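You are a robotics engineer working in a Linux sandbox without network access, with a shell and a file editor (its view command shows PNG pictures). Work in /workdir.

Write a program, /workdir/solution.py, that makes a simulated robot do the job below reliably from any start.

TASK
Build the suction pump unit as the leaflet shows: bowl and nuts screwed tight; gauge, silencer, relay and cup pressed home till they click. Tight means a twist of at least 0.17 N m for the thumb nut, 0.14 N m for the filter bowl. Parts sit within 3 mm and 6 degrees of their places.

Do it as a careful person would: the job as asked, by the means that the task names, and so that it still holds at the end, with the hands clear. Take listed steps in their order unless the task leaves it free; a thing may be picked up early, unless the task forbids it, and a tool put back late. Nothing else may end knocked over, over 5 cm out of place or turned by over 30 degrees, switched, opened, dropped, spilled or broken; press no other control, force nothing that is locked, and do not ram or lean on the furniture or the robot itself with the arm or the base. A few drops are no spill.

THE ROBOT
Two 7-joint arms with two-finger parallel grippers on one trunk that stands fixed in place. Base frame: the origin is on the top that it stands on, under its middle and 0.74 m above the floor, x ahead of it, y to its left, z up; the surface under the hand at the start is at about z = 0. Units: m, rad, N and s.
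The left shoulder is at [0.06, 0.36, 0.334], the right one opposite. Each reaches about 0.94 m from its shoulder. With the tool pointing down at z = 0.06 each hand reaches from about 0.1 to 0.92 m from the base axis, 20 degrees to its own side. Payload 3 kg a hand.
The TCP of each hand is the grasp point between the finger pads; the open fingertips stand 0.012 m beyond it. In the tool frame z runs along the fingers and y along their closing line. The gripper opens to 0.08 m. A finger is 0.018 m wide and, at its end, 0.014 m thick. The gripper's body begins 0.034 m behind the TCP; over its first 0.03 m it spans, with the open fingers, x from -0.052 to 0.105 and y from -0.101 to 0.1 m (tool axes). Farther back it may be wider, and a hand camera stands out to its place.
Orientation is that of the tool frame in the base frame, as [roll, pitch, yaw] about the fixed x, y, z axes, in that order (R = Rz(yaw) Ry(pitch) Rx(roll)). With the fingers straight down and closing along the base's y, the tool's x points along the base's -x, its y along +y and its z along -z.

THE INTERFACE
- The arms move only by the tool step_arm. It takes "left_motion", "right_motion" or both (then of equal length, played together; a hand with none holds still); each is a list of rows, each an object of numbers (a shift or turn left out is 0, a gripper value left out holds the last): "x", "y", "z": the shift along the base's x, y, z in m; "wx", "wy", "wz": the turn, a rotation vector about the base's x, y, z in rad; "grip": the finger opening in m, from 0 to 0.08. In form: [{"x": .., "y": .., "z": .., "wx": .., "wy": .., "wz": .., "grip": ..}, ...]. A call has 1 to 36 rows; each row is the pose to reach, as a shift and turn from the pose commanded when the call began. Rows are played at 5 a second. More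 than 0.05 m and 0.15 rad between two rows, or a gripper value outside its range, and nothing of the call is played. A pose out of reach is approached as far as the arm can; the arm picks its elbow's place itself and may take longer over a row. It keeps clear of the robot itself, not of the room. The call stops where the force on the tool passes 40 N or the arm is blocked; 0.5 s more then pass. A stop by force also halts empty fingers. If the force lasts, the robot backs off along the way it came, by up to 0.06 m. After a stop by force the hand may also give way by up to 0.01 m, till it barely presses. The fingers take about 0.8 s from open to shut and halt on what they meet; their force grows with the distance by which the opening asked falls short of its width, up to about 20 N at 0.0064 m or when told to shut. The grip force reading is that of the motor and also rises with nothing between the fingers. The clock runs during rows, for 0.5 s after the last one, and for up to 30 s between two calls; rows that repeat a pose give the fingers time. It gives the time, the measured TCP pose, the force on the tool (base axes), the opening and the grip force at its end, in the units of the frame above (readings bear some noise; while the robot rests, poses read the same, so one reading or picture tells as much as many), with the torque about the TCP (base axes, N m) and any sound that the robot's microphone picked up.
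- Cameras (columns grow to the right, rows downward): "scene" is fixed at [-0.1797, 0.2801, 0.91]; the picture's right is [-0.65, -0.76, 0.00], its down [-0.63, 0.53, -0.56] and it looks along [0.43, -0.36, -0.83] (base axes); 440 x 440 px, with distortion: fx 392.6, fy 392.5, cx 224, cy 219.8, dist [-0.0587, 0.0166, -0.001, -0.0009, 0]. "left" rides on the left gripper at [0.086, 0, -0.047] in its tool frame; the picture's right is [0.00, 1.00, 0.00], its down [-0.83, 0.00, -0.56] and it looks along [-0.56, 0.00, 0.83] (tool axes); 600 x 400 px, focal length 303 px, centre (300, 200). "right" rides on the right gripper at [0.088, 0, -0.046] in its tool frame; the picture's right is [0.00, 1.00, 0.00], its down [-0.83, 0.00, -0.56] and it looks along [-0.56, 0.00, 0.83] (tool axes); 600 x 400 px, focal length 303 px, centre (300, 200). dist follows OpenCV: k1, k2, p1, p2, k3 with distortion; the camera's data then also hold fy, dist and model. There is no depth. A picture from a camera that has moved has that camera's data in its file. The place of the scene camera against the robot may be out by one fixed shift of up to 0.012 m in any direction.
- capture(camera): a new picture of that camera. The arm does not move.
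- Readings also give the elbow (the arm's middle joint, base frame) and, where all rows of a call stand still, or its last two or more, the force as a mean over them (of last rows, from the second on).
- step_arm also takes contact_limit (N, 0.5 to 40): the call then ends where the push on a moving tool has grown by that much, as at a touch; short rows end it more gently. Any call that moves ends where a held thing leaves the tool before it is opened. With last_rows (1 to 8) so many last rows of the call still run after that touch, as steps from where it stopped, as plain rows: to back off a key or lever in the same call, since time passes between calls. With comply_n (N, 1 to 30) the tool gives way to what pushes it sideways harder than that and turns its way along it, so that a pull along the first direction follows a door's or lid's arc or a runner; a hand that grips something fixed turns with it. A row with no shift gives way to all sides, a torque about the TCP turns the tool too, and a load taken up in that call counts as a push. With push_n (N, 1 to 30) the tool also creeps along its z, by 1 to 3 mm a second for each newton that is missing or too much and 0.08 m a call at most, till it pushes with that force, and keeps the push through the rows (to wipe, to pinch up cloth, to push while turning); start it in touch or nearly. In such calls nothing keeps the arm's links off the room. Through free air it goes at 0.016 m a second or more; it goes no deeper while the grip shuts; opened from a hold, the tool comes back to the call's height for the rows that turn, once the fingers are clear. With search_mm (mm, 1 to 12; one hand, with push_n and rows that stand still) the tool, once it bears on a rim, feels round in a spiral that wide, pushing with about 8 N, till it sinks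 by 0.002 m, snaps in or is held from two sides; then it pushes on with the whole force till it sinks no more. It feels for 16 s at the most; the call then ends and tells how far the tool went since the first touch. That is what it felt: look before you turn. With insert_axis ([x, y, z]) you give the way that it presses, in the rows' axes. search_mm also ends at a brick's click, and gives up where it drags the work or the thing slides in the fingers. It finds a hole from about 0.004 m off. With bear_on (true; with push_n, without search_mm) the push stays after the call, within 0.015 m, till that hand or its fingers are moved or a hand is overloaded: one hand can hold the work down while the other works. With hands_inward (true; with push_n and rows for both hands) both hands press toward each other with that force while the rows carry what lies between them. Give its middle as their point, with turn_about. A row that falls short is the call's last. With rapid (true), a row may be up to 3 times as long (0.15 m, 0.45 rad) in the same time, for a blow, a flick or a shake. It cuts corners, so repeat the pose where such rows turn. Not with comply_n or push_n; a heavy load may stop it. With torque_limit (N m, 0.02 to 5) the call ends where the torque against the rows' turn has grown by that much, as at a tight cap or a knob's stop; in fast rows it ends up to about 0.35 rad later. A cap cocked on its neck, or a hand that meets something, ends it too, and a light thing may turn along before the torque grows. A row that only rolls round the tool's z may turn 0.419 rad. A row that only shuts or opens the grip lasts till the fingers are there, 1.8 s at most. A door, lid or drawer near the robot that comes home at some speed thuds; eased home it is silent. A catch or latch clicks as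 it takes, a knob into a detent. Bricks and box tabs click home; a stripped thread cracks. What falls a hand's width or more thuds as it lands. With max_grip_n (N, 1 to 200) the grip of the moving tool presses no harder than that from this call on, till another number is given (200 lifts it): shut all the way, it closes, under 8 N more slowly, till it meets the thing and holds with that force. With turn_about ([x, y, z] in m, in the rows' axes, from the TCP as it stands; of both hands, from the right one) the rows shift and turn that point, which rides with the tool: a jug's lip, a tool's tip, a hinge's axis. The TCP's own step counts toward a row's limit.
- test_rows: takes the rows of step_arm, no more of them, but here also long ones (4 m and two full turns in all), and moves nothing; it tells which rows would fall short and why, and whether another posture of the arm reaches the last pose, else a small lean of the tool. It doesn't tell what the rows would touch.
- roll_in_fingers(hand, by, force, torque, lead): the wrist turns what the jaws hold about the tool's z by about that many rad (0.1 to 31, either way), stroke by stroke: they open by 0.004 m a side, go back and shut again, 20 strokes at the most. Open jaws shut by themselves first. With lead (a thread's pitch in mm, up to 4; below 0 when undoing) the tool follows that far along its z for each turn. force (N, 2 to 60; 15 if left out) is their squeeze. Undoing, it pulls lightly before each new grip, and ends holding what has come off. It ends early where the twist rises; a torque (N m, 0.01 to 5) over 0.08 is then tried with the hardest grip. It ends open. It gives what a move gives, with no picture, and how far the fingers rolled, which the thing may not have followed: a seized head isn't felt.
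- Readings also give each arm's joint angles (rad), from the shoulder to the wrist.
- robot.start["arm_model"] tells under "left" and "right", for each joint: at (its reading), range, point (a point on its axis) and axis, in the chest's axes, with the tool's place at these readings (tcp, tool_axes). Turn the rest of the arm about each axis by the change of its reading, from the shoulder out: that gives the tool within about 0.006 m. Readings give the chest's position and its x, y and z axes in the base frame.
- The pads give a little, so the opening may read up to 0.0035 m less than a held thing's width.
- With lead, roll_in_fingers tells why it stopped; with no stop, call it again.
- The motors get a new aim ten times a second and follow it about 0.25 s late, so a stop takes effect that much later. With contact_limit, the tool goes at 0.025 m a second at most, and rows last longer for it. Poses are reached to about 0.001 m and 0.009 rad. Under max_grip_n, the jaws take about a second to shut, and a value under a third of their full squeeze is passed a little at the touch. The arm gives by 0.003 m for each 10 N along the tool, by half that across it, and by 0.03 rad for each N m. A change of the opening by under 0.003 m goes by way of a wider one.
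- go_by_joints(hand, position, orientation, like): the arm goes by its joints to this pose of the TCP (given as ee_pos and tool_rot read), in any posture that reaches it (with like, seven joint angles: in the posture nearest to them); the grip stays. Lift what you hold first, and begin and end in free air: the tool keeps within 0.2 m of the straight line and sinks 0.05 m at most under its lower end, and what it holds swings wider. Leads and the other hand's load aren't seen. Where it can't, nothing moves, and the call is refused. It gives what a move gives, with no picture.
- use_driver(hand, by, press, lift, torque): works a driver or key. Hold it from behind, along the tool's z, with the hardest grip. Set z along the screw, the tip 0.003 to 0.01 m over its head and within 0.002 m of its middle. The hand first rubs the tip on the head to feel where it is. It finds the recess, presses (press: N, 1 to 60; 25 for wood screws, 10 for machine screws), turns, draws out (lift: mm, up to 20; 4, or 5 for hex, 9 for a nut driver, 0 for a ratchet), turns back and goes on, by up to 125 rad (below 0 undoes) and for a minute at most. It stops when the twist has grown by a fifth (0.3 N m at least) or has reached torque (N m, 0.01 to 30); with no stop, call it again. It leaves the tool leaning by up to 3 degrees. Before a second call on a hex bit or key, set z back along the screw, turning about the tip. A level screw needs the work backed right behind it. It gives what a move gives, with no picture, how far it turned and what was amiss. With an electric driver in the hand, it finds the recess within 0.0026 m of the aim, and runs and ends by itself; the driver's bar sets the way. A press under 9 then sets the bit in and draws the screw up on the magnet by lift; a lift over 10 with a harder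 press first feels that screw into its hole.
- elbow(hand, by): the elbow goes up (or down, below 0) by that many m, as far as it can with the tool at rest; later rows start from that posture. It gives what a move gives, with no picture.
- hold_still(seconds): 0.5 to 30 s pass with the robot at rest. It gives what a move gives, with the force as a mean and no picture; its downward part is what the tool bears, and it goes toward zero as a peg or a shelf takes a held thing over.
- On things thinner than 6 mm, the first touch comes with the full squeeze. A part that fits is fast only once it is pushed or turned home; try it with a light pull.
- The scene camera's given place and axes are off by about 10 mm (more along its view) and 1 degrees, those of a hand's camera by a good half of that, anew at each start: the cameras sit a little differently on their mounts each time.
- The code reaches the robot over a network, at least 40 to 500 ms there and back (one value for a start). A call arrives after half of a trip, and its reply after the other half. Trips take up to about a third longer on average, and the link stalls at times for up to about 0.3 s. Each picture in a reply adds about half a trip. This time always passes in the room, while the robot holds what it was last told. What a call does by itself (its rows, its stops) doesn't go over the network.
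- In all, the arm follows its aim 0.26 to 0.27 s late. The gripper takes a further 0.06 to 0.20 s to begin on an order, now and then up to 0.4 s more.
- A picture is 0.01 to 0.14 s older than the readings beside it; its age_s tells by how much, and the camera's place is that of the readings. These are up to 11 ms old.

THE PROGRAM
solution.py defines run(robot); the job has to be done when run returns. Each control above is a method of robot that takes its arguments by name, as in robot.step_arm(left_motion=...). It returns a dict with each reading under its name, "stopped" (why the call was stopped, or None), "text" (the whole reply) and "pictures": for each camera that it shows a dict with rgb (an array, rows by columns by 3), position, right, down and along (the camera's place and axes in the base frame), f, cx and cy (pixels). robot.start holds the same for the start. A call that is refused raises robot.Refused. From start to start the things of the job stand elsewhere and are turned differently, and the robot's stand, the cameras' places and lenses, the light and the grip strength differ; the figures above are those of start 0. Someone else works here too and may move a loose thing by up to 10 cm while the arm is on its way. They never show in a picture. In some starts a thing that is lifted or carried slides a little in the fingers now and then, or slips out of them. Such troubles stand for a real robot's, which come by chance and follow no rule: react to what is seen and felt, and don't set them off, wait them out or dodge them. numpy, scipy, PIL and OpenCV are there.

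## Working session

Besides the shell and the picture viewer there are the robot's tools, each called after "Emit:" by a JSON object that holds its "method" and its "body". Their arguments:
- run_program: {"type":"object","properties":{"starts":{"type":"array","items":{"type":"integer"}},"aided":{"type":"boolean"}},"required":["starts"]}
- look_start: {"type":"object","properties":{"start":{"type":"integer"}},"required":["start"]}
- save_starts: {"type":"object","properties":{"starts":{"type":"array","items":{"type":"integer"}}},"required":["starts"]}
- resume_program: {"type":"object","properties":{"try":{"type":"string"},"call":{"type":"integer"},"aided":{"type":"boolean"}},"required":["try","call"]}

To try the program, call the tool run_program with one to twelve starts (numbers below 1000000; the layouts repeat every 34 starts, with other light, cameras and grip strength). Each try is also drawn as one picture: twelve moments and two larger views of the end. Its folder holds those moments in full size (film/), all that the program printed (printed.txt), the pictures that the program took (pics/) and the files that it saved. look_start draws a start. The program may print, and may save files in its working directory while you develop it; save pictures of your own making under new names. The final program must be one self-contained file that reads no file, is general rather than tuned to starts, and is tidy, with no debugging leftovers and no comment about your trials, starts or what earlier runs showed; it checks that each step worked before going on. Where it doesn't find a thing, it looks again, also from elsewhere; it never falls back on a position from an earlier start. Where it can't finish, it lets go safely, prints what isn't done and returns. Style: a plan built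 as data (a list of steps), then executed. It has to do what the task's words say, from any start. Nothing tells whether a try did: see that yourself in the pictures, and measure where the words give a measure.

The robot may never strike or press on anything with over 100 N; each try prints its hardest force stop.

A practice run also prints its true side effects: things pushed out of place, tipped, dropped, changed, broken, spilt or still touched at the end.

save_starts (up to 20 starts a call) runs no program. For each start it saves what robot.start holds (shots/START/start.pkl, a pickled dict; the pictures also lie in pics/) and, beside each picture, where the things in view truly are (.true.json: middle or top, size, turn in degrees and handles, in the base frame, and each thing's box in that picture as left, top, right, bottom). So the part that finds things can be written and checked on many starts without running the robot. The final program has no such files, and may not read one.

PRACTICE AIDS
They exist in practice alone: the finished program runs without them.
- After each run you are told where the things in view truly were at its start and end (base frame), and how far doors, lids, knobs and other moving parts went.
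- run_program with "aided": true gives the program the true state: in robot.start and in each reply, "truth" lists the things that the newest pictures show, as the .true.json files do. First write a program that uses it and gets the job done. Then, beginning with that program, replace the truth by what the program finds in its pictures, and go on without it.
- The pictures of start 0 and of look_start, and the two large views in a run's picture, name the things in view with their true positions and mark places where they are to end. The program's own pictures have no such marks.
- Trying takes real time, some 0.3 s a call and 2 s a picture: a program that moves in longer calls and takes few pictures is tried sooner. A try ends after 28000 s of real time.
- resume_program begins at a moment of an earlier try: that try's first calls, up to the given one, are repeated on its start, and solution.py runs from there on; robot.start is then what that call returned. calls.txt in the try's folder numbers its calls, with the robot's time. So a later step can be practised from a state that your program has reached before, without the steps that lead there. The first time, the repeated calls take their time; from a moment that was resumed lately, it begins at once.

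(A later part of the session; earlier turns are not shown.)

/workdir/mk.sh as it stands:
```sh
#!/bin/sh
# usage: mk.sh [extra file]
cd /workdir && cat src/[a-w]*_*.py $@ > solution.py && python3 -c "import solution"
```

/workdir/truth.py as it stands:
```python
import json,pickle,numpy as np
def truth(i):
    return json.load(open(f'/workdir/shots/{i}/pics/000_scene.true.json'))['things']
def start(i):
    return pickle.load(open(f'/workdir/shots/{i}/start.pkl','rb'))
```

```bash
cd /workdir && cat src/h_skills.py
```

```text
# ---------------------------------------------------------------- handling the parts

ATTEMPTS = 8
HOPS = [np.zeros(3)] * 2 + [radius * np.array([np.cos(a), np.sin(a), 0]) for radius, count in ((0.0009, 4), (0.0017, 6))
                            for a in np.arange(count) * 2 * np.pi / count + 1000 * radius]
GRIP_SPREAD = np.array([0.001, 0.0002, 0.001, 0.015, 0.03, 0.02])


@dataclass
class Step:
    """A part that goes to a site of the chassis, and how it is made fast there.

    The heights are those of its underside, in millimetres: where it enters, where it comes to rest, and at home.
    """
    part: str
    site: tuple
    entry: float
    rest: float
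    home: float
    finish: str = 'leave'
    pitch: float = 0.0
    torque: float = 0.0

    def seat(self, height):
        return shift(np.array([*self.site, height]) * MM)


@dataclass
class Hold:
    """A part in a hand."""
    hand: str
    name: str
    grasp: Grasp


class Fitter:
    """Carries out the steps, checks each, and tries again where one did not work."""

    def __init__(self, robot, parts):
        self.body = Body(robot)
        self.bench = Bench(self.body, parts)
        self.placed, self.doubted, self.clicked = None, None, False

    def carry_out(self, step):
        self.placed, self.clicked = None, False
        for attempt in range(ATTEMPTS):
            try:
                if self.placed is None:
                    self.bring(step)
                return getattr(self, step.finish)(step)
            except Trouble as trouble:
                self.recover(trouble)
                if attempt == ATTEMPTS - 1:
                    raise

    def bring(self, step):
        """Gets a part from wherever it is on to its site, planning afresh after every move."""
        bench = self.bench
        for _ in range(8):
            part = self.held_part() if bench.held else bench.find(step.part)
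            try:
                move = Planner(bench, part, bench.chassis.pose @ step.seat(step.rest)).best(bench.held)[0]
            except Trouble:
                self.set_down()
                raise
            if not bench.held:
                self.pick(part, move)
            elif isinstance(move, Meeting):
                self.hand_over(move)
            elif self.insert(step, move):
                return
        self.set_down()
        raise Trouble(f'the {step.part} keeps shifting in the fingers')

    def recover(self, trouble):
        """Takes both hands back into free air, opening one that holds nothing that it should."""
        body, held = self.body, self.bench.held
        for hand in sorted(HANDS, key=lambda h: bool(held and held.hand == h)):
            if not (held and held.hand == hand) and body.reading[hand + '_grasp_force'] > 5:
                body.grip(hand, body.opening(hand) + 0.012)
            pose = body.pose(hand)
            if norm((pose - body.pose(OTHER[hand]))[:3, 3]) < 0.1:
                body.glide(hand, pose @ shift(0, 0, -STANDOFF), contact_limit=15)
            elif pose[2, 3] < CRUISE:
                body.glide(hand, shift(0, 0, CRUISE + 0.03 - pose[2, 3]) @ pose, contact_limit=15)

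    # ---- the part in the hand

    def held_part(self):
        held = self.bench.held
        return Thing(held.name, held.grasp.shape, self.body.pose(held.hand) @ inv(held.grasp.pose))

    def close_on(self, hand, part, grasp):
        """Shuts a hand on a part and checks its width. The pads centre it; along them it stays where it was."""
        self.body.grip(hand, 0)
        if not -0.0048 < self.body.opening(hand) - grasp.width < 0.003:
            self.body.grip(hand, grasp.span + 0.004)
            raise Trouble(f'the fingers missed the {part.name}')
        miss = apply(inv(self.body.pose(hand)), (part.pose @ grasp.pose)[:3, 3])
        return Hold(hand, part.name, Grasp(grasp.shape, grasp.pose @ shift(-miss * [1, 0, 1]), grasp.width))

    def feel(self):
        """Checks that the part is still between the pads as it was."""
        held, opening = self.bench.held, self.body.opening(self.bench.held.hand)
        if opening < 0.002:
            self.bench.last_seen[held.name] = self.held_part().centre * [1, 1, 0]
            self.bench.held = None
            self.body.grip(held.hand, 0.06)
            raise Trouble(f'the {held.name} slipped out of the fingers')
        if abs(opening - held.grasp.width + 0.001) > 0.0045:
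            self.set_down()
            raise Trouble(f'the {held.name} turned in the fingers')

    def regard(self, views):
        """Measures afresh how the part sits between the pads, and tells how far it had slid."""
        held, belief = self.bench.held, self.held_part()
        tool, fingers = self.body.pose(held.hand), [view.fingers for view in views]
        ray = unit(belief.centre - views[0].eye)
        depth, angle = lattice(ticks(0.012, 0.002), ticks(0.65, 0.05)).T
        poses = shift(np.outer(depth, ray)) @ about(tool[:3, 3], rotmat(np.outer(angle, tool[:3, 1]))) @ belief.pose
        offsets = np.outer(ticks(0.012, 0.0004), np.cross(ray, tool[:3, 1]))
        options = []
        for slack, pose in [(1, belief.pose)] + [(3, p) for p in search(KINDS[held.name], views, poses, offsets, 3)[0]]:
            prior = pose, GRIP_SPREAD * [slack, 1, slack, 1, slack, 1], tool[:3, :3]
            part = fit(belief.at(pose), views, (5, 4, 3, 2, 1.5), FREE, fingers, prior=prior)
            options.append((agreement(part, views, fingers) * (1.15 if slack == 1 else 1), part))
        part = max(options, key=first)[1]
        held.grasp = Grasp(part.shape, inv(part.pose) @ tool, held.grasp.width)
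        return norm(part.cloud() - belief.cloud()).max()

    # ---- picking, passing and putting down

    def hover(self, approach):
        """Brings a hand high above one of the tool poses of an approach, and tells which pose that is."""
        held = self.bench.held
        self.bench.park(OTHER[approach.hand])
        if not held:
            self.body.grip(approach.hand, approach.opening)
        return approach.tools[self.bench.travel(approach.hand, approach.hovers, held.grasp.load if held else None)]

    def come_down(self, hand, tool):
        self.body.glide(hand, shift(0, 0, 0.025) @ tool, contact_limit=5)
        if self.body.pose(hand)[2, 3] < tool[2, 3] + 0.028:
            self.body.glide(hand, tool, 0.003, contact_limit=4)
        if norm((self.body.pose(hand) - tool)[:3, 3]) > 0.004:
            raise Trouble('the hand met something on its way down')

    def go_up(self, hand, rise):
        self.body.glide(hand, shift(0, 0, rise) @ self.body.pose(hand), contact_limit=12)

    def pick(self, part, approach):
        bench, hand = self.bench, approach.hand
        tool, view = self.hover(approach), bench.snap(hand)
        lying = part.pose, [0.003, 0.003, 0.0005, 0.02, 0.02, 0.05], np.eye(3)
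        seen = fit(part, [view], occluders=bench.things(without=part), prior=lying)
        if merit(seen, [view]) > 0.2 and norm(seen.centre - part.centre) < 0.004:
            tool = shift(seen.centre - part.centre) @ tool
        elif self.doubted is None or norm(self.doubted - part.centre) > 0.003:
            self.doubted = part.centre
            bench.leads[part] = SURE
            bench.notice(view, [part.name])
            raise Trouble(f'the {part.name} is no longer where it was')
        self.come_down(hand, tool)
        bench.held = self.close_on(hand, part.at(tool @ inv(approach.grasp.pose)), approach.grasp)
        bench.forget(part)
        self.go_up(hand, approach.rise)
        self.feel()

    def hand_over(self, meeting):
        bench, body, held = self.bench, self.body, self.bench.held
        giver, taker, grasp = held.hand, OTHER[held.hand], meeting.grasp
        bench.park(taker)
        body.grip(taker, grasp.span)
        bench.travel(giver, [meeting.giving], held.grasp.load)
        self.feel()
        bench.travel(taker, meeting.taking)
        body.glide(taker, self.held_part().pose @ grasp.pose @ shift(0, 0, -0.06), contact_limit=6)
        self.feel()
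        self.regard([bench.snap(giver), bench.snap(taker)])
        tool = self.held_part().pose @ grasp.pose
        if hands_gap((inv(held.grasp.pose) @ grasp.pose)[None], held.grasp.width, grasp.span) < 0.001:
            raise Trouble(f'the {held.name} slid too far for the other hand to take it')
        body.glide(taker, tool @ shift(0, 0, -0.028), contact_limit=5)
        body.settle(taker, tool @ shift(0, 0, -0.028), np.zeros(3), tool[:3, 2])
        body.glide(taker, body.pose(taker) @ shift(0, 0, 0.028), 0.003, contact_limit=5)
        if norm((body.pose(taker) - tool)[:3, 3]) > 0.004:
            raise Trouble('the hands met each other')
        bench.held = self.close_on(taker, self.held_part(), grasp)
        body.grip(giver, held.grasp.span)
        body.glide(giver, body.pose(giver) @ shift(0, 0, -STANDOFF), contact_limit=10)
        bench.park(giver)
        self.feel()

    def set_down(self):
        """Lays a held part on a free spot of the bench, from where it can be picked up anew."""
        bench, body, held = self.bench, self.body, self.bench.held
        if not held:
            return
        spots = lattice(np.arange(0.18, 0.48, 0.03), np.arange(bench.wall + 0.15, 0.2, 0.03), [0.03])
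        room = np.min([t.distance(spots) for t in bench.screens + bench.assembly() + bench.loose()], 0)
        spots = spots[np.argsort(-np.minimum(room, 0.1) + 0.05 * norm(spots - body.pose(held.hand)[:3, 3]))[:12]]
        rot = held.grasp.pose[:3, :3] if held.grasp.slant < 0.35 else DOWN
        reach = -(np.vstack([held.grasp.load, box_points(hand_boxes(0.05), 1)]) @ rot[2]).min()
        tools = frame(turn(2, HEADINGS)[:, None] @ rot, spots * [1, 1, 0] + (reach + 0.012) * UP).reshape(-1, 4, 4)
        approach = descent(bench.space(held.hand, bench.things()), held.grasp, tools, held.grasp.span, CRUISE)
        if approach is None:
            raise Trouble(f'there is no room to put the {held.name} down')
        tool = self.hover(approach)
        if body.glide(held.hand, shift(0, 0, 0.015) @ tool, contact_limit=3):
            body.glide(held.hand, shift(0, 0, -0.013) @ tool, 0.0015, contact_limit=3)
        body.grip(held.hand, held.grasp.span + 0.004)
        bench.leads[self.held_part()], bench.held = 1.0, None
        self.go_up(held.hand, CRUISE)

    # ---- fitting

    def insert(self, step, approach):
        """Lowers the held part on to its site, feeling round if it lands on a rim. False if it needs a new plan."""
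        bench, body, hand = self.bench, self.body, approach.hand
        seat = inv(bench.chassis.pose) @ self.hover(approach) @ inv(approach.grasp.pose)
        depth = (step.entry - step.rest) * MM
        for hop in HOPS:
            self.feel()
            view = bench.snap(hand)
            if max(self.regard([view]), bench.refit_chassis(view, [self.held_part()])) > 0.003:
                self.go_up(hand, max(0.0, CRUISE - self.held_part().bottom))
                return False
            above = shift(hop + (depth + 0.004) * UP) @ bench.chassis.pose @ seat @ bench.held.grasp.pose
            if body.glide(hand, above, contact_limit=5):
                body.settle(hand, above, inv(bench.held.grasp.pose)[:3, 3], UP)
                if body.glide(hand, shift(0, 0, -0.008) @ body.pose(hand), 0.001, contact_limit=3):
                    body.glide(hand, shift(0, 0, 0.001 - depth) @ body.pose(hand), 0.0015, contact_limit=4)
            self.clicked = body.heard_click()
            if self.clicked or self.held_part().pose[2, 3] < step.rest * MM + min(0.004, depth / 2):
                break
            self.go_up(hand, max(0.003, above[2, 3] + 0.004 - body.pose(hand)[2, 3]))
        else:
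            self.go_up(hand, CRUISE - self.held_part().bottom)
            self.set_down()
            raise Trouble(f'the {step.part} would not go on')
        if step.finish == 'press' and not self.clicked:
            body.glide(hand, shift(0, 0, (step.home - step.rest) * MM - 0.005) @ body.pose(hand), 0.001, contact_limit=14)
            self.clicked = body.heard_click()
        body.grip(hand, approach.opening)
        self.placed, bench.held = Thing(step.part, approach.grasp.shape, seat), None
        bench.fitted.append(self.placed)
        self.go_up(hand, approach.rise)
        self.measure(step, hand)
        return True

    def measure(self, step, hand):
        """Looks at the part on its site and notes its height. If it does not sit there, it counts as loose again."""
        bench, view, placed = self.bench, self.bench.snap(hand), self.placed
        bench.refit_chassis(view)
        site, others = bench.chassis.pose @ placed.pose, bench.assembly(without=placed)
        heights = np.arange(step.home - 3, step.entry + 2) * MM - site[2, 3]
        pose = search(KINDS[step.part], [view], shift(np.outer(heights, UP)) @ site, np.zeros((1, 3)))[0][0]
        sitting = pose, [0.001, 0.001, 0.005, 0.05, 0.05, 0.05], np.eye(3)
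        part = fit(placed.at(pose), [view], (3, 2, 1.5), FREE, others, prior=sitting)

        def sits(thing):
            offset = thing.pose[:3, 3] - site[:3, 3]
            return (norm(offset[:2]) < 0.0027 and angle_between(thing.axis, UP) < 0.09
                    and step.home - 3 < thing.pose[2, 3] / MM < step.rest + 2.7)

        if merit(part, [view]) < SURE or not sits(part):
            bench.fitted.remove(placed)
            bench.leads[part], self.placed = 1.0, None
            studied = bench.examine(part)
            if not studied or not sits(part := studied[0]):
                raise Trouble(f'the {step.part} does not sit on its site')
            bench.forget(part)
            bench.fitted.append(placed)
        placed.pose[2, 3], self.placed = part.pose[2, 3], placed

    def leave(self, step):
        """A part that only lies in its place needs nothing more."""

    def press(self, step):
        """Presses a part home with the shut fingertips, unless it has clicked home already."""
        bench, body, shape = self.bench, self.body, self.placed.shape
        if not self.clicked:
            grasp = Grasp(shape, frame(DOWN, (shape.corners[:, 2].max() + 0.012) * UP), 0.0)
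            approach = Planner(bench, self.placed, bench.chassis.pose @ step.seat(step.home)).from_above(0.002, 0, grasp)
            tool = self.hover(approach)
            body.glide(approach.hand, shift(0, 0, self.placed.pose[2, 3] - step.home * MM + 0.005) @ tool, contact_limit=5)
            body.glide(approach.hand, shift(0, 0, -0.012) @ tool, 0.001, contact_limit=30)
            self.clicked = body.heard_click()
            self.go_up(approach.hand, approach.rise)
            body.grip(approach.hand, 0.06)
            self.measure(step, approach.hand)
        if self.placed.pose[2, 3] / MM > step.home + (2.7 if self.clicked else 1.0):
            self.clicked = False
            raise Trouble(f'the {step.part} has not clicked home')

    def screw(self, step):
        """Rolls a nut or the bowl down its thread until the twist shows that it is tight."""
        bench, body, width = self.bench, self.body, KINDS[step.part].holds[0][1] * MM
        planner = Planner(bench, self.placed, bench.chassis.pose @ step.seat(step.home))
        approach = planner.from_above(width + 0.012, STROKE)
        hand, tool = approach.hand, self.hover(approach)
        self.come_down(hand, shift(0, 0, self.placed.pose[2, 3] - step.home * MM) @ tool)
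        for _ in range(6):
            reply = body.call('roll_in_fingers', hand=hand, by=30, force=15, torque=step.torque, lead=step.pitch)
            if reply['stopped']:
                break
        self.go_up(hand, approach.rise)
        self.measure(step, hand)
        if 'rose to the torque' not in str(reply['stopped']) or self.placed.pose[2, 3] / MM > step.home + 2:
            raise Trouble(f'the {step.part} is not tight')
```

```bash
cd /workdir && cat src/x_log.py src/x_exam.py dev.py
```

```text
# ================================================================ development logging (not in the final file)
import pickle, time, functools, traceback
np.set_printoptions(precision=3, suppress=True, linewidth=200)
DEV = dict(depth=0, truth=[], n=0, clock=0, file=None, states=[], shots=[], bench=None)


def log(*a):
    if DEV['file'] is None:
        DEV['file'] = open('log.txt', 'w')
    print('%3d %4.0f %3.0f' % (DEV['n'], DEV['clock'], time.process_time()), ' ' * DEV['depth'], *a, file=DEV['file'], flush=True)


def mm(v, d=1):
    return '[' + ' '.join('%.*f' % (d, x * 1e3) for x in np.ravel(v)) + ']'


def versus(thing):
    name = {'chassis': 'pump chassis'}.get(thing.name, thing.name)
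    true = [t for t in DEV['truth'] if t['name'] == name and 'centre' in t]
    if not true:
        return ''
    t = min(true, key=lambda t: norm(np.array(t['centre']) - thing.centre))
    return ' err' + mm(thing.centre - t['centre']) + (' T%d' % t['tilt'] if abs(t['tilt'] - np.degrees(angle_between(thing.axis, UP))) > 2.5 else '')


def show(x):
    if isinstance(x, Thing):
        return '<%s %s t%.0f y%.0f%s>' % (x.name, mm(x.centre, 0), np.degrees(angle_between(x.axis, UP)), np.degrees(np.arctan2(x.pose[1, 0], x.pose[0, 0])), versus(x))
    if isinstance(x, Grasp):
        return 'g%d/%.1f/w%.0f' % (round(np.degrees(x.slant)), x.pose[2, 3] * 1e3, x.width * 1e3)
    if isinstance(x, Approach):
        return '%s:%s t%.0f c%.1f' % (x.hand, show(x.grasp), np.degrees(angle_between(x.tools[0][:3, 2], -UP)), x.cost)
    if isinstance(x, Meeting):
        return 'pass>%s c%.1f' % (show(x.grasp), x.cost)
    if isinstance(x, Step):
        return x.part
    if isinstance(x, Hold):
        return 'hold %s %s' % (x.hand, show(x.grasp))
    if isinstance(x, View):
        return 'view#%s' % getattr(x, 'number', '')
    if isinstance(x, (list, tuple)):
        return '(' + ', '.join(map(show, x[:4])) + ')'
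    if isinstance(x, np.ndarray):
        return mm(x[:3, 3]) if x.shape == (4, 4) else str(x) if x.size < 8 else 'array'
    if isinstance(x, (float, np.floating)):
        return '%.4g' % x
    return str(x)[:50]


def state(tag):
    b = DEV['bench']
    pack = lambda t: (t.name, t.pose.copy())
    DEV['states'].append(dict(
        tag=tag, n=DEV['n'], wall=b.wall, furniture=[pack(t) for t in b.furniture], chassis=b.chassis and b.chassis.pose.copy(),
        back=b.furniture[-1].shape.corners[:, 0].min(),
        boards=[(t.shape is LARGE_BOARD, t.pose.copy()) for t in b.boards], fitted=[pack(t) for t in b.fitted],
        leads=[(*pack(t), s) for t, s in b.leads.items()], held=b.held and (b.held.hand, b.held.name, b.held.grasp.pose.copy(), b.held.grasp.width),
        cameras={h: (c.mount.copy(), list(c.greys)) for h, c in b.cameras.items()}, shunned={h: list(v) for h, v in b.shunned.items()},
        reading={k: v for k, v in b.body.reading.items() if k not in ('pictures', 'text', 'arm_model')}, truth=DEV['truth'], limits=b.body.limits))
    pickle.dump(DEV['states'], open('states.pkl', 'wb'))


def watch(owner, name, before=False, quiet=False, snapshot=False):
    inner = getattr(owner, name) if owner else globals()[name]

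    @functools.wraps(inner)
    def outer(*a, **k):
        args = ' '.join(map(show, a[1:] if owner else a[:1]))
        if snapshot:
            state(name + ' ' + args)
        if before:
            log(name, args)
        DEV['depth'] += before
        try:
            r = inner(*a, **k)
        except Trouble as e:
            DEV['depth'] -= before
            log('!!' if not getattr(e, 'told', 0) else '..', name, '' if before else args, e)
            e.told = 1
            raise
        DEV['depth'] -= before
        if not quiet and (r is not None or not before):
            log('=' if before else name + ' ' + args + ' =', show(r))
        return r
    setattr(owner, name, outer) if owner else globals().__setitem__(name, outer)


def logged_call(self, control, **k):
    DEV['n'] += 1
    if DEV['clock'] > DEV.get('limit', 2700):
        raise SystemExit('out of practice time')
    try:
        r = plain_call(self, control, **k)
    except Trouble as e:
        DEV['n'] -= 1
        log('REFUSED', str(e)[:260], np.round(k.get('like', 0), 2))
        raise
    DEV['clock'] = r.get('clock', DEV['clock'])
    if r.get('truth'):
        DEV['truth'] = r['truth']
    if control == 'capture':
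        return r
    hand = k.get('hand') or [x for x in k if x.endswith('_motion')][0][:-7]
    notes = [l[:200] for l in r['text'].split('\n') if not l.startswith(('left_', 'right_', 'clock', 'chest', 'truth', '{', '[', ' ', 'stops so', 'hardest', 'stopped in')) and 'joints allow' not in l and l]
    rows = k.get(hand + '_motion')
    what = control if not rows else 'grip %.1f' % (rows[-1]['grip'] * 1e3) if 'grip' in rows[-1] else 'rows%d %s lim%s' % (len(rows), mm([rows[-1].get(c, 0) for c in 'xyz']), k.get('contact_limit', '-'))
    if control != 'go_by_joints' or notes or r['stopped']:
        log('   .', hand[0], what, '>', mm(r[hand + '_ee_pos']), 'F', np.round(r[hand + '_force']), 'o%.1f' % (r[hand + '_opening'] * 1e3), 'g%.0f' % r[hand + '_grasp_force'],
            ('STOP ' + r['stopped'][:110]) if r['stopped'] else '', notes or '', 'q7 %.2f' % self.joints(hand)[6] if control == 'roll_in_fingers' else '')
    return r


plain_call, Body.call = Body.call, logged_call
plain_snap, plain_init = Bench.snap, Bench.__init__


def logged_snap(self, hand):
    view = plain_snap(self, hand)
    view.number = DEV['n']
    DEV['shots'].append(dict(n=DEV['n'], hand=hand, tool=view.tool, opening=view.opening, truth=DEV['truth']))
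    pickle.dump(DEV['shots'], open('shots.pkl', 'wb'))
    return view


def logged_init(self, *a):
    plain_init(self, *a)
    DEV['bench'] = self


Bench.snap, Bench.__init__ = logged_snap, logged_init
for name in ('survey', 'find_chassis', 'examine'):
    watch(Bench, name, before=True)
watch(Bench, 'find', before=True, snapshot=True)
for name in ('look', 'refit_chassis'):
    watch(Bench, name)
watch(Bench, 'travel', quiet=True)
watch(Planner, 'best', snapshot=True)
watch(Planner, 'from_above')
for name in ('carry_out', 'pick', 'hand_over', 'set_down', 'insert', 'measure', 'press', 'screw', 'recover'):
    watch(Fitter, name, before=True, snapshot=name in ('measure',))
for name in ('close_on',):
    watch(Fitter, name)
watch(Fitter, 'regard', snapshot=True)
for name in ('study', 'wall_foot'):
    watch(None, name)
plain_survey, plain_regard, plain_measure = Bench.survey, Fitter.regard, Fitter.measure


def logged_survey(self):
    plain_survey(self)
    log('WALL %.3f' % self.wall, show(self.chassis), *map(show, self.furniture[:2] + self.boards))
    for t in self.loose():
        log('  lead %.2f' % self.leads[t], show(t))
    log('  missing', self.missing(), 'spare', len(self.leads) - len(self.loose()))
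    state('surveyed')


def logged_regard(self, views):
    before = self.held_part()
    r = plain_regard(self, views)
    log('  in hand was', show(before), 'now', show(self.held_part()))
    return r


def logged_measure(self, step, hand):
    plain_measure(self, step, hand)
    log('  SITS at %.1f' % (self.placed.pose[2, 3] / MM), show(self.placed.at(self.bench.chassis.pose @ self.placed.pose)), show(self.bench.chassis))


Bench.survey, Fitter.regard, Fitter.measure = logged_survey, logged_regard, logged_measure
plain_run = run


def run(robot):
    try:
        plain_run(robot)
    except SystemExit:
        log('TIME LIMIT')
    except Exception:
        log(traceback.format_exc())
        raise
    finally:
        log('END')


def plain_run(robot):
    f = Fitter(robot, [s.part for s in PLAN]); b = f.bench
    try:
        b.survey()
        done = []
        for s in PLAN:
            try:
                t = b.find(s.part)
            except Trouble as e:
                continue
            log('FOUND', show(t), b.leads[t]); done.append((t.name, t.pose, b.leads[t]))
            if s.part == 'thumb nut':
                b.leads[t] = b.leads[t] * 0.01 + 0.26 - 0.001 * len(done)
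        state('examined')
    except Trouble as e:
        print('trouble', e)
import os
os.environ["OMP_NUM_THREADS"]=os.environ["OPENBLAS_NUM_THREADS"]="1"
import numpy as np,cv2,glob,json,os,pickle,sys,time,re
np.set_printoptions(precision=3,suppress=True,linewidth=200)
for f in sorted(glob.glob('/workdir/src/[a-w]*_*.py')): exec(compile(open(f).read(),f,'exec'))
from viz import load,grid
import truth as TR
def draw(view,things,S=2,occ=True,crop=None,gain=1.3,col=(0,255,0),flip=True):
    im=cv2.resize(cv2.convertScaleAbs(view.rgb[...,::-1],alpha=gain),None,fx=S,fy=S,interpolation=cv2.INTER_CUBIC)
    for t in things:
        p=outline(view,t,[o for o in things if o is not t] if occ else (),pitch=4/S)[0]
        for u,v in np.floor(view.project(apply(t.pose,p))*S).astype(int): im[v,u]=col
    if crop is not None:
        u,v=np.clip((view.project(crop[0])*S).astype(int),0,view.size*S);r=int(crop[1])
        im=cv2.copyMakeBorder(im,r,r,r,r,0)[v:v+2*r,u:u+2*r]
    return im[::-1,::-1].copy() if flip else im
def dimfit(build,par,items,reaches,free,prior=2.0,verbose=True):
    """items: list of [Thing, views, dof mask, occluders]"""
    keys=list(free)
    for reach in reaches:
        sh=Shape(*build(par),spacing=1);dsh=[]
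        for k in keys:
            e=.01;s=Shape(*build({**par,k:par[k]+e}),spacing=1)
            if len(s.tail)!=len(sh.tail): e=-.01;s=Shape(*build({**par,k:par[k]+e}),spacing=1)
            dsh.append(((s.tail-sh.tail)/e,(s.head-sh.head)/e))
        N=len(keys)+6*len(items);H=np.zeros((N,N));g=np.zeros(N);E=[]
        for i,(t,vs,mask,occ) in enumerate(items):
            t.shape=sh
            for v in vs:
                m=Match(v,t,reach,occ,2);e=m.edges
                if len(e)<10: continue
                X,sl,miss,w=m.equations(t.pose)
                J=np.zeros((len(X),N));f=(norm(m.points-sh.tail[e])/norm(sh.head-sh.tail)[e])[:,None]
                for j,(a,b) in enumerate(dsh): J[:,j]=(((a[e]*(1-f)+b[e]*f)@t.pose[:3,:3].T)*sl).sum(1)
                o=len(keys)+6*i;J[:,o:o+6]=np.c_[sl,np.cross(X-t.centre,sl)]*mask
                H+=J.T@(J*w[:,None]);g+=J.T@(w*miss);E.append(np.sqrt((w*miss**2).sum()/(w.sum()+1e-9)))
        x=np.linalg.solve(H+np.diag(np.r_[np.full(len(keys),1/prior**2),np.tile([1e4]*3+[5]*3,len(items))]),g)
        for j,k in enumerate(keys): par[k]+=x[j]
        for i,(t,*_) in enumerate(items): t.pose=nudged(t.pose,x[len(keys)+6*i:][:6],t.centre)
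    if verbose: print('rms',np.round(np.mean(E),2),{k:round(float(par[k]),2) for k in keys})
    return par
def tpose(t): return frame(turn(2,np.radians(t['yaw'])),np.array(t['centre'])-[0,0,t['size'][2]/2])
def folder(d): return f'/workdir/keep/{d}' if os.path.exists(f'/workdir/keep/{d}') else f'/workdir/runs/{d}'
def states(d): return load(folder(d)+'/states.pkl')
def stateat(S,n,tag=''): return [s for s in S if s['n']<=n and s['tag'].startswith(tag)][-1]
START0=TR.start(0)
def restore(s):
    class R: start=dict(s['reading'],arm_model=START0['arm_model'],pictures=START0['pictures'])
    b=Bench(Body(R),[x.part for x in PLAN]);b.wall=s['wall']
    F=dict(s['furniture'])
    if 'stand' in F:
        st,pn=Thing('stand',LEAFLET_STAND,F['stand']),Thing('panel',PANEL,F['panel'])
        b.furniture=[st,pn,fence(slab(s['back']/MM,1200,-1400,900,0,1500))];b.screens+=[st,pn]
    if s['chassis'] is not None: b.chassis=Thing('chassis',CHASSIS,s['chassis'])
    b.boards=[Thing('board',LARGE_BOARD if big else SMALL_BOARD,p) for big,p in s['boards']]
    b.fitted=[Thing(n,KINDS[n].shape,p.copy()) for n,p in s['fitted']]
    b.leads={Thing(n,KINDS[n].shape,p):sc for n,p,sc in s['leads']}
    if s['held']: h,n,p,w=s['held'][:4];b.held=Hold(h,n,Grasp(KINDS[n].shape,p,w))
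    for h,(c,g) in s['cameras'].items(): b.cameras[h].mount,b.cameras[h].greys=c,list(g)
    b.shunned=s['shunned'];return b
def callviews(d,b,want=None):
    """views by call number"""
    F=sorted([f for f in glob.glob(folder(d)+'/pics/*.png') if not os.path.basename(f).startswith('000')],key=lambda f:int(os.path.basename(f).split('_')[0]))
    V={}
    for s,f in zip(load(folder(d)+'/shots.pkl'),F):
        if want is None or s['n'] in want:
            p=json.load(open(f[:-4]+'.json'));p['rgb']=cv2.imread(f)[...,::-1].copy()
            v=V[s['n']]=View(p,b.cameras[s['hand']],s['tool'],s['opening']);v.number=s['n'];v.truth=s['truth']
    return V
def true(truth,name,near):
    T=[t for t in truth if t['name']=={'chassis':'pump chassis'}.get(name,name) and 'centre' in t];return min(T,key=lambda t:norm(t['centre']-near)) if T else None
```

```bash
cd /workdir && ./mk.sh src/x_log.py src/x_exam.py && df -h /workdir | tail -1 && du -sh keep runs data 2>/dev/null; ls runs keep; nproc; free -m
```

```text
/dev/vda        252G  3.2G   79G   4% /
250M	keep
768M	runs
157M	data
keep:
017_start13
017_start15
017_start2
017_start20
017_start23
017_start9

runs:
002_start1
004_start0
005_start0
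006_start0
007_start0
007_start1
007_start15
007_start9
008_start0
008_start1
008_start11
008_start14
008_start15
008_start21
008_start26
008_start3
008_start30
008_start5
008_start8
008_start9
009_start17
009_start2
009_start27
010_start17
010_start2
010_start27
011_start14
011_start15
011_start21
011_start23
011_start25
011_start3
012_start0
012_start1
012_start11
012_start14
012_start15
012_start21
012_start26
012_start28
012_start3
012_start30
012_start5
012_start8
013_start0
014_start9
015_start17
015_start2
015_start9
016_start10
016_start12
016_start2
016_start4
016_start6
016_start7
017_start13
017_start15
017_start2
017_start20
017_start23
017_start9
2
               total        used        free      shared  buff/cache   available
Mem:            3987         383        3377          13         455        3604
Swap:              0           0           0
```

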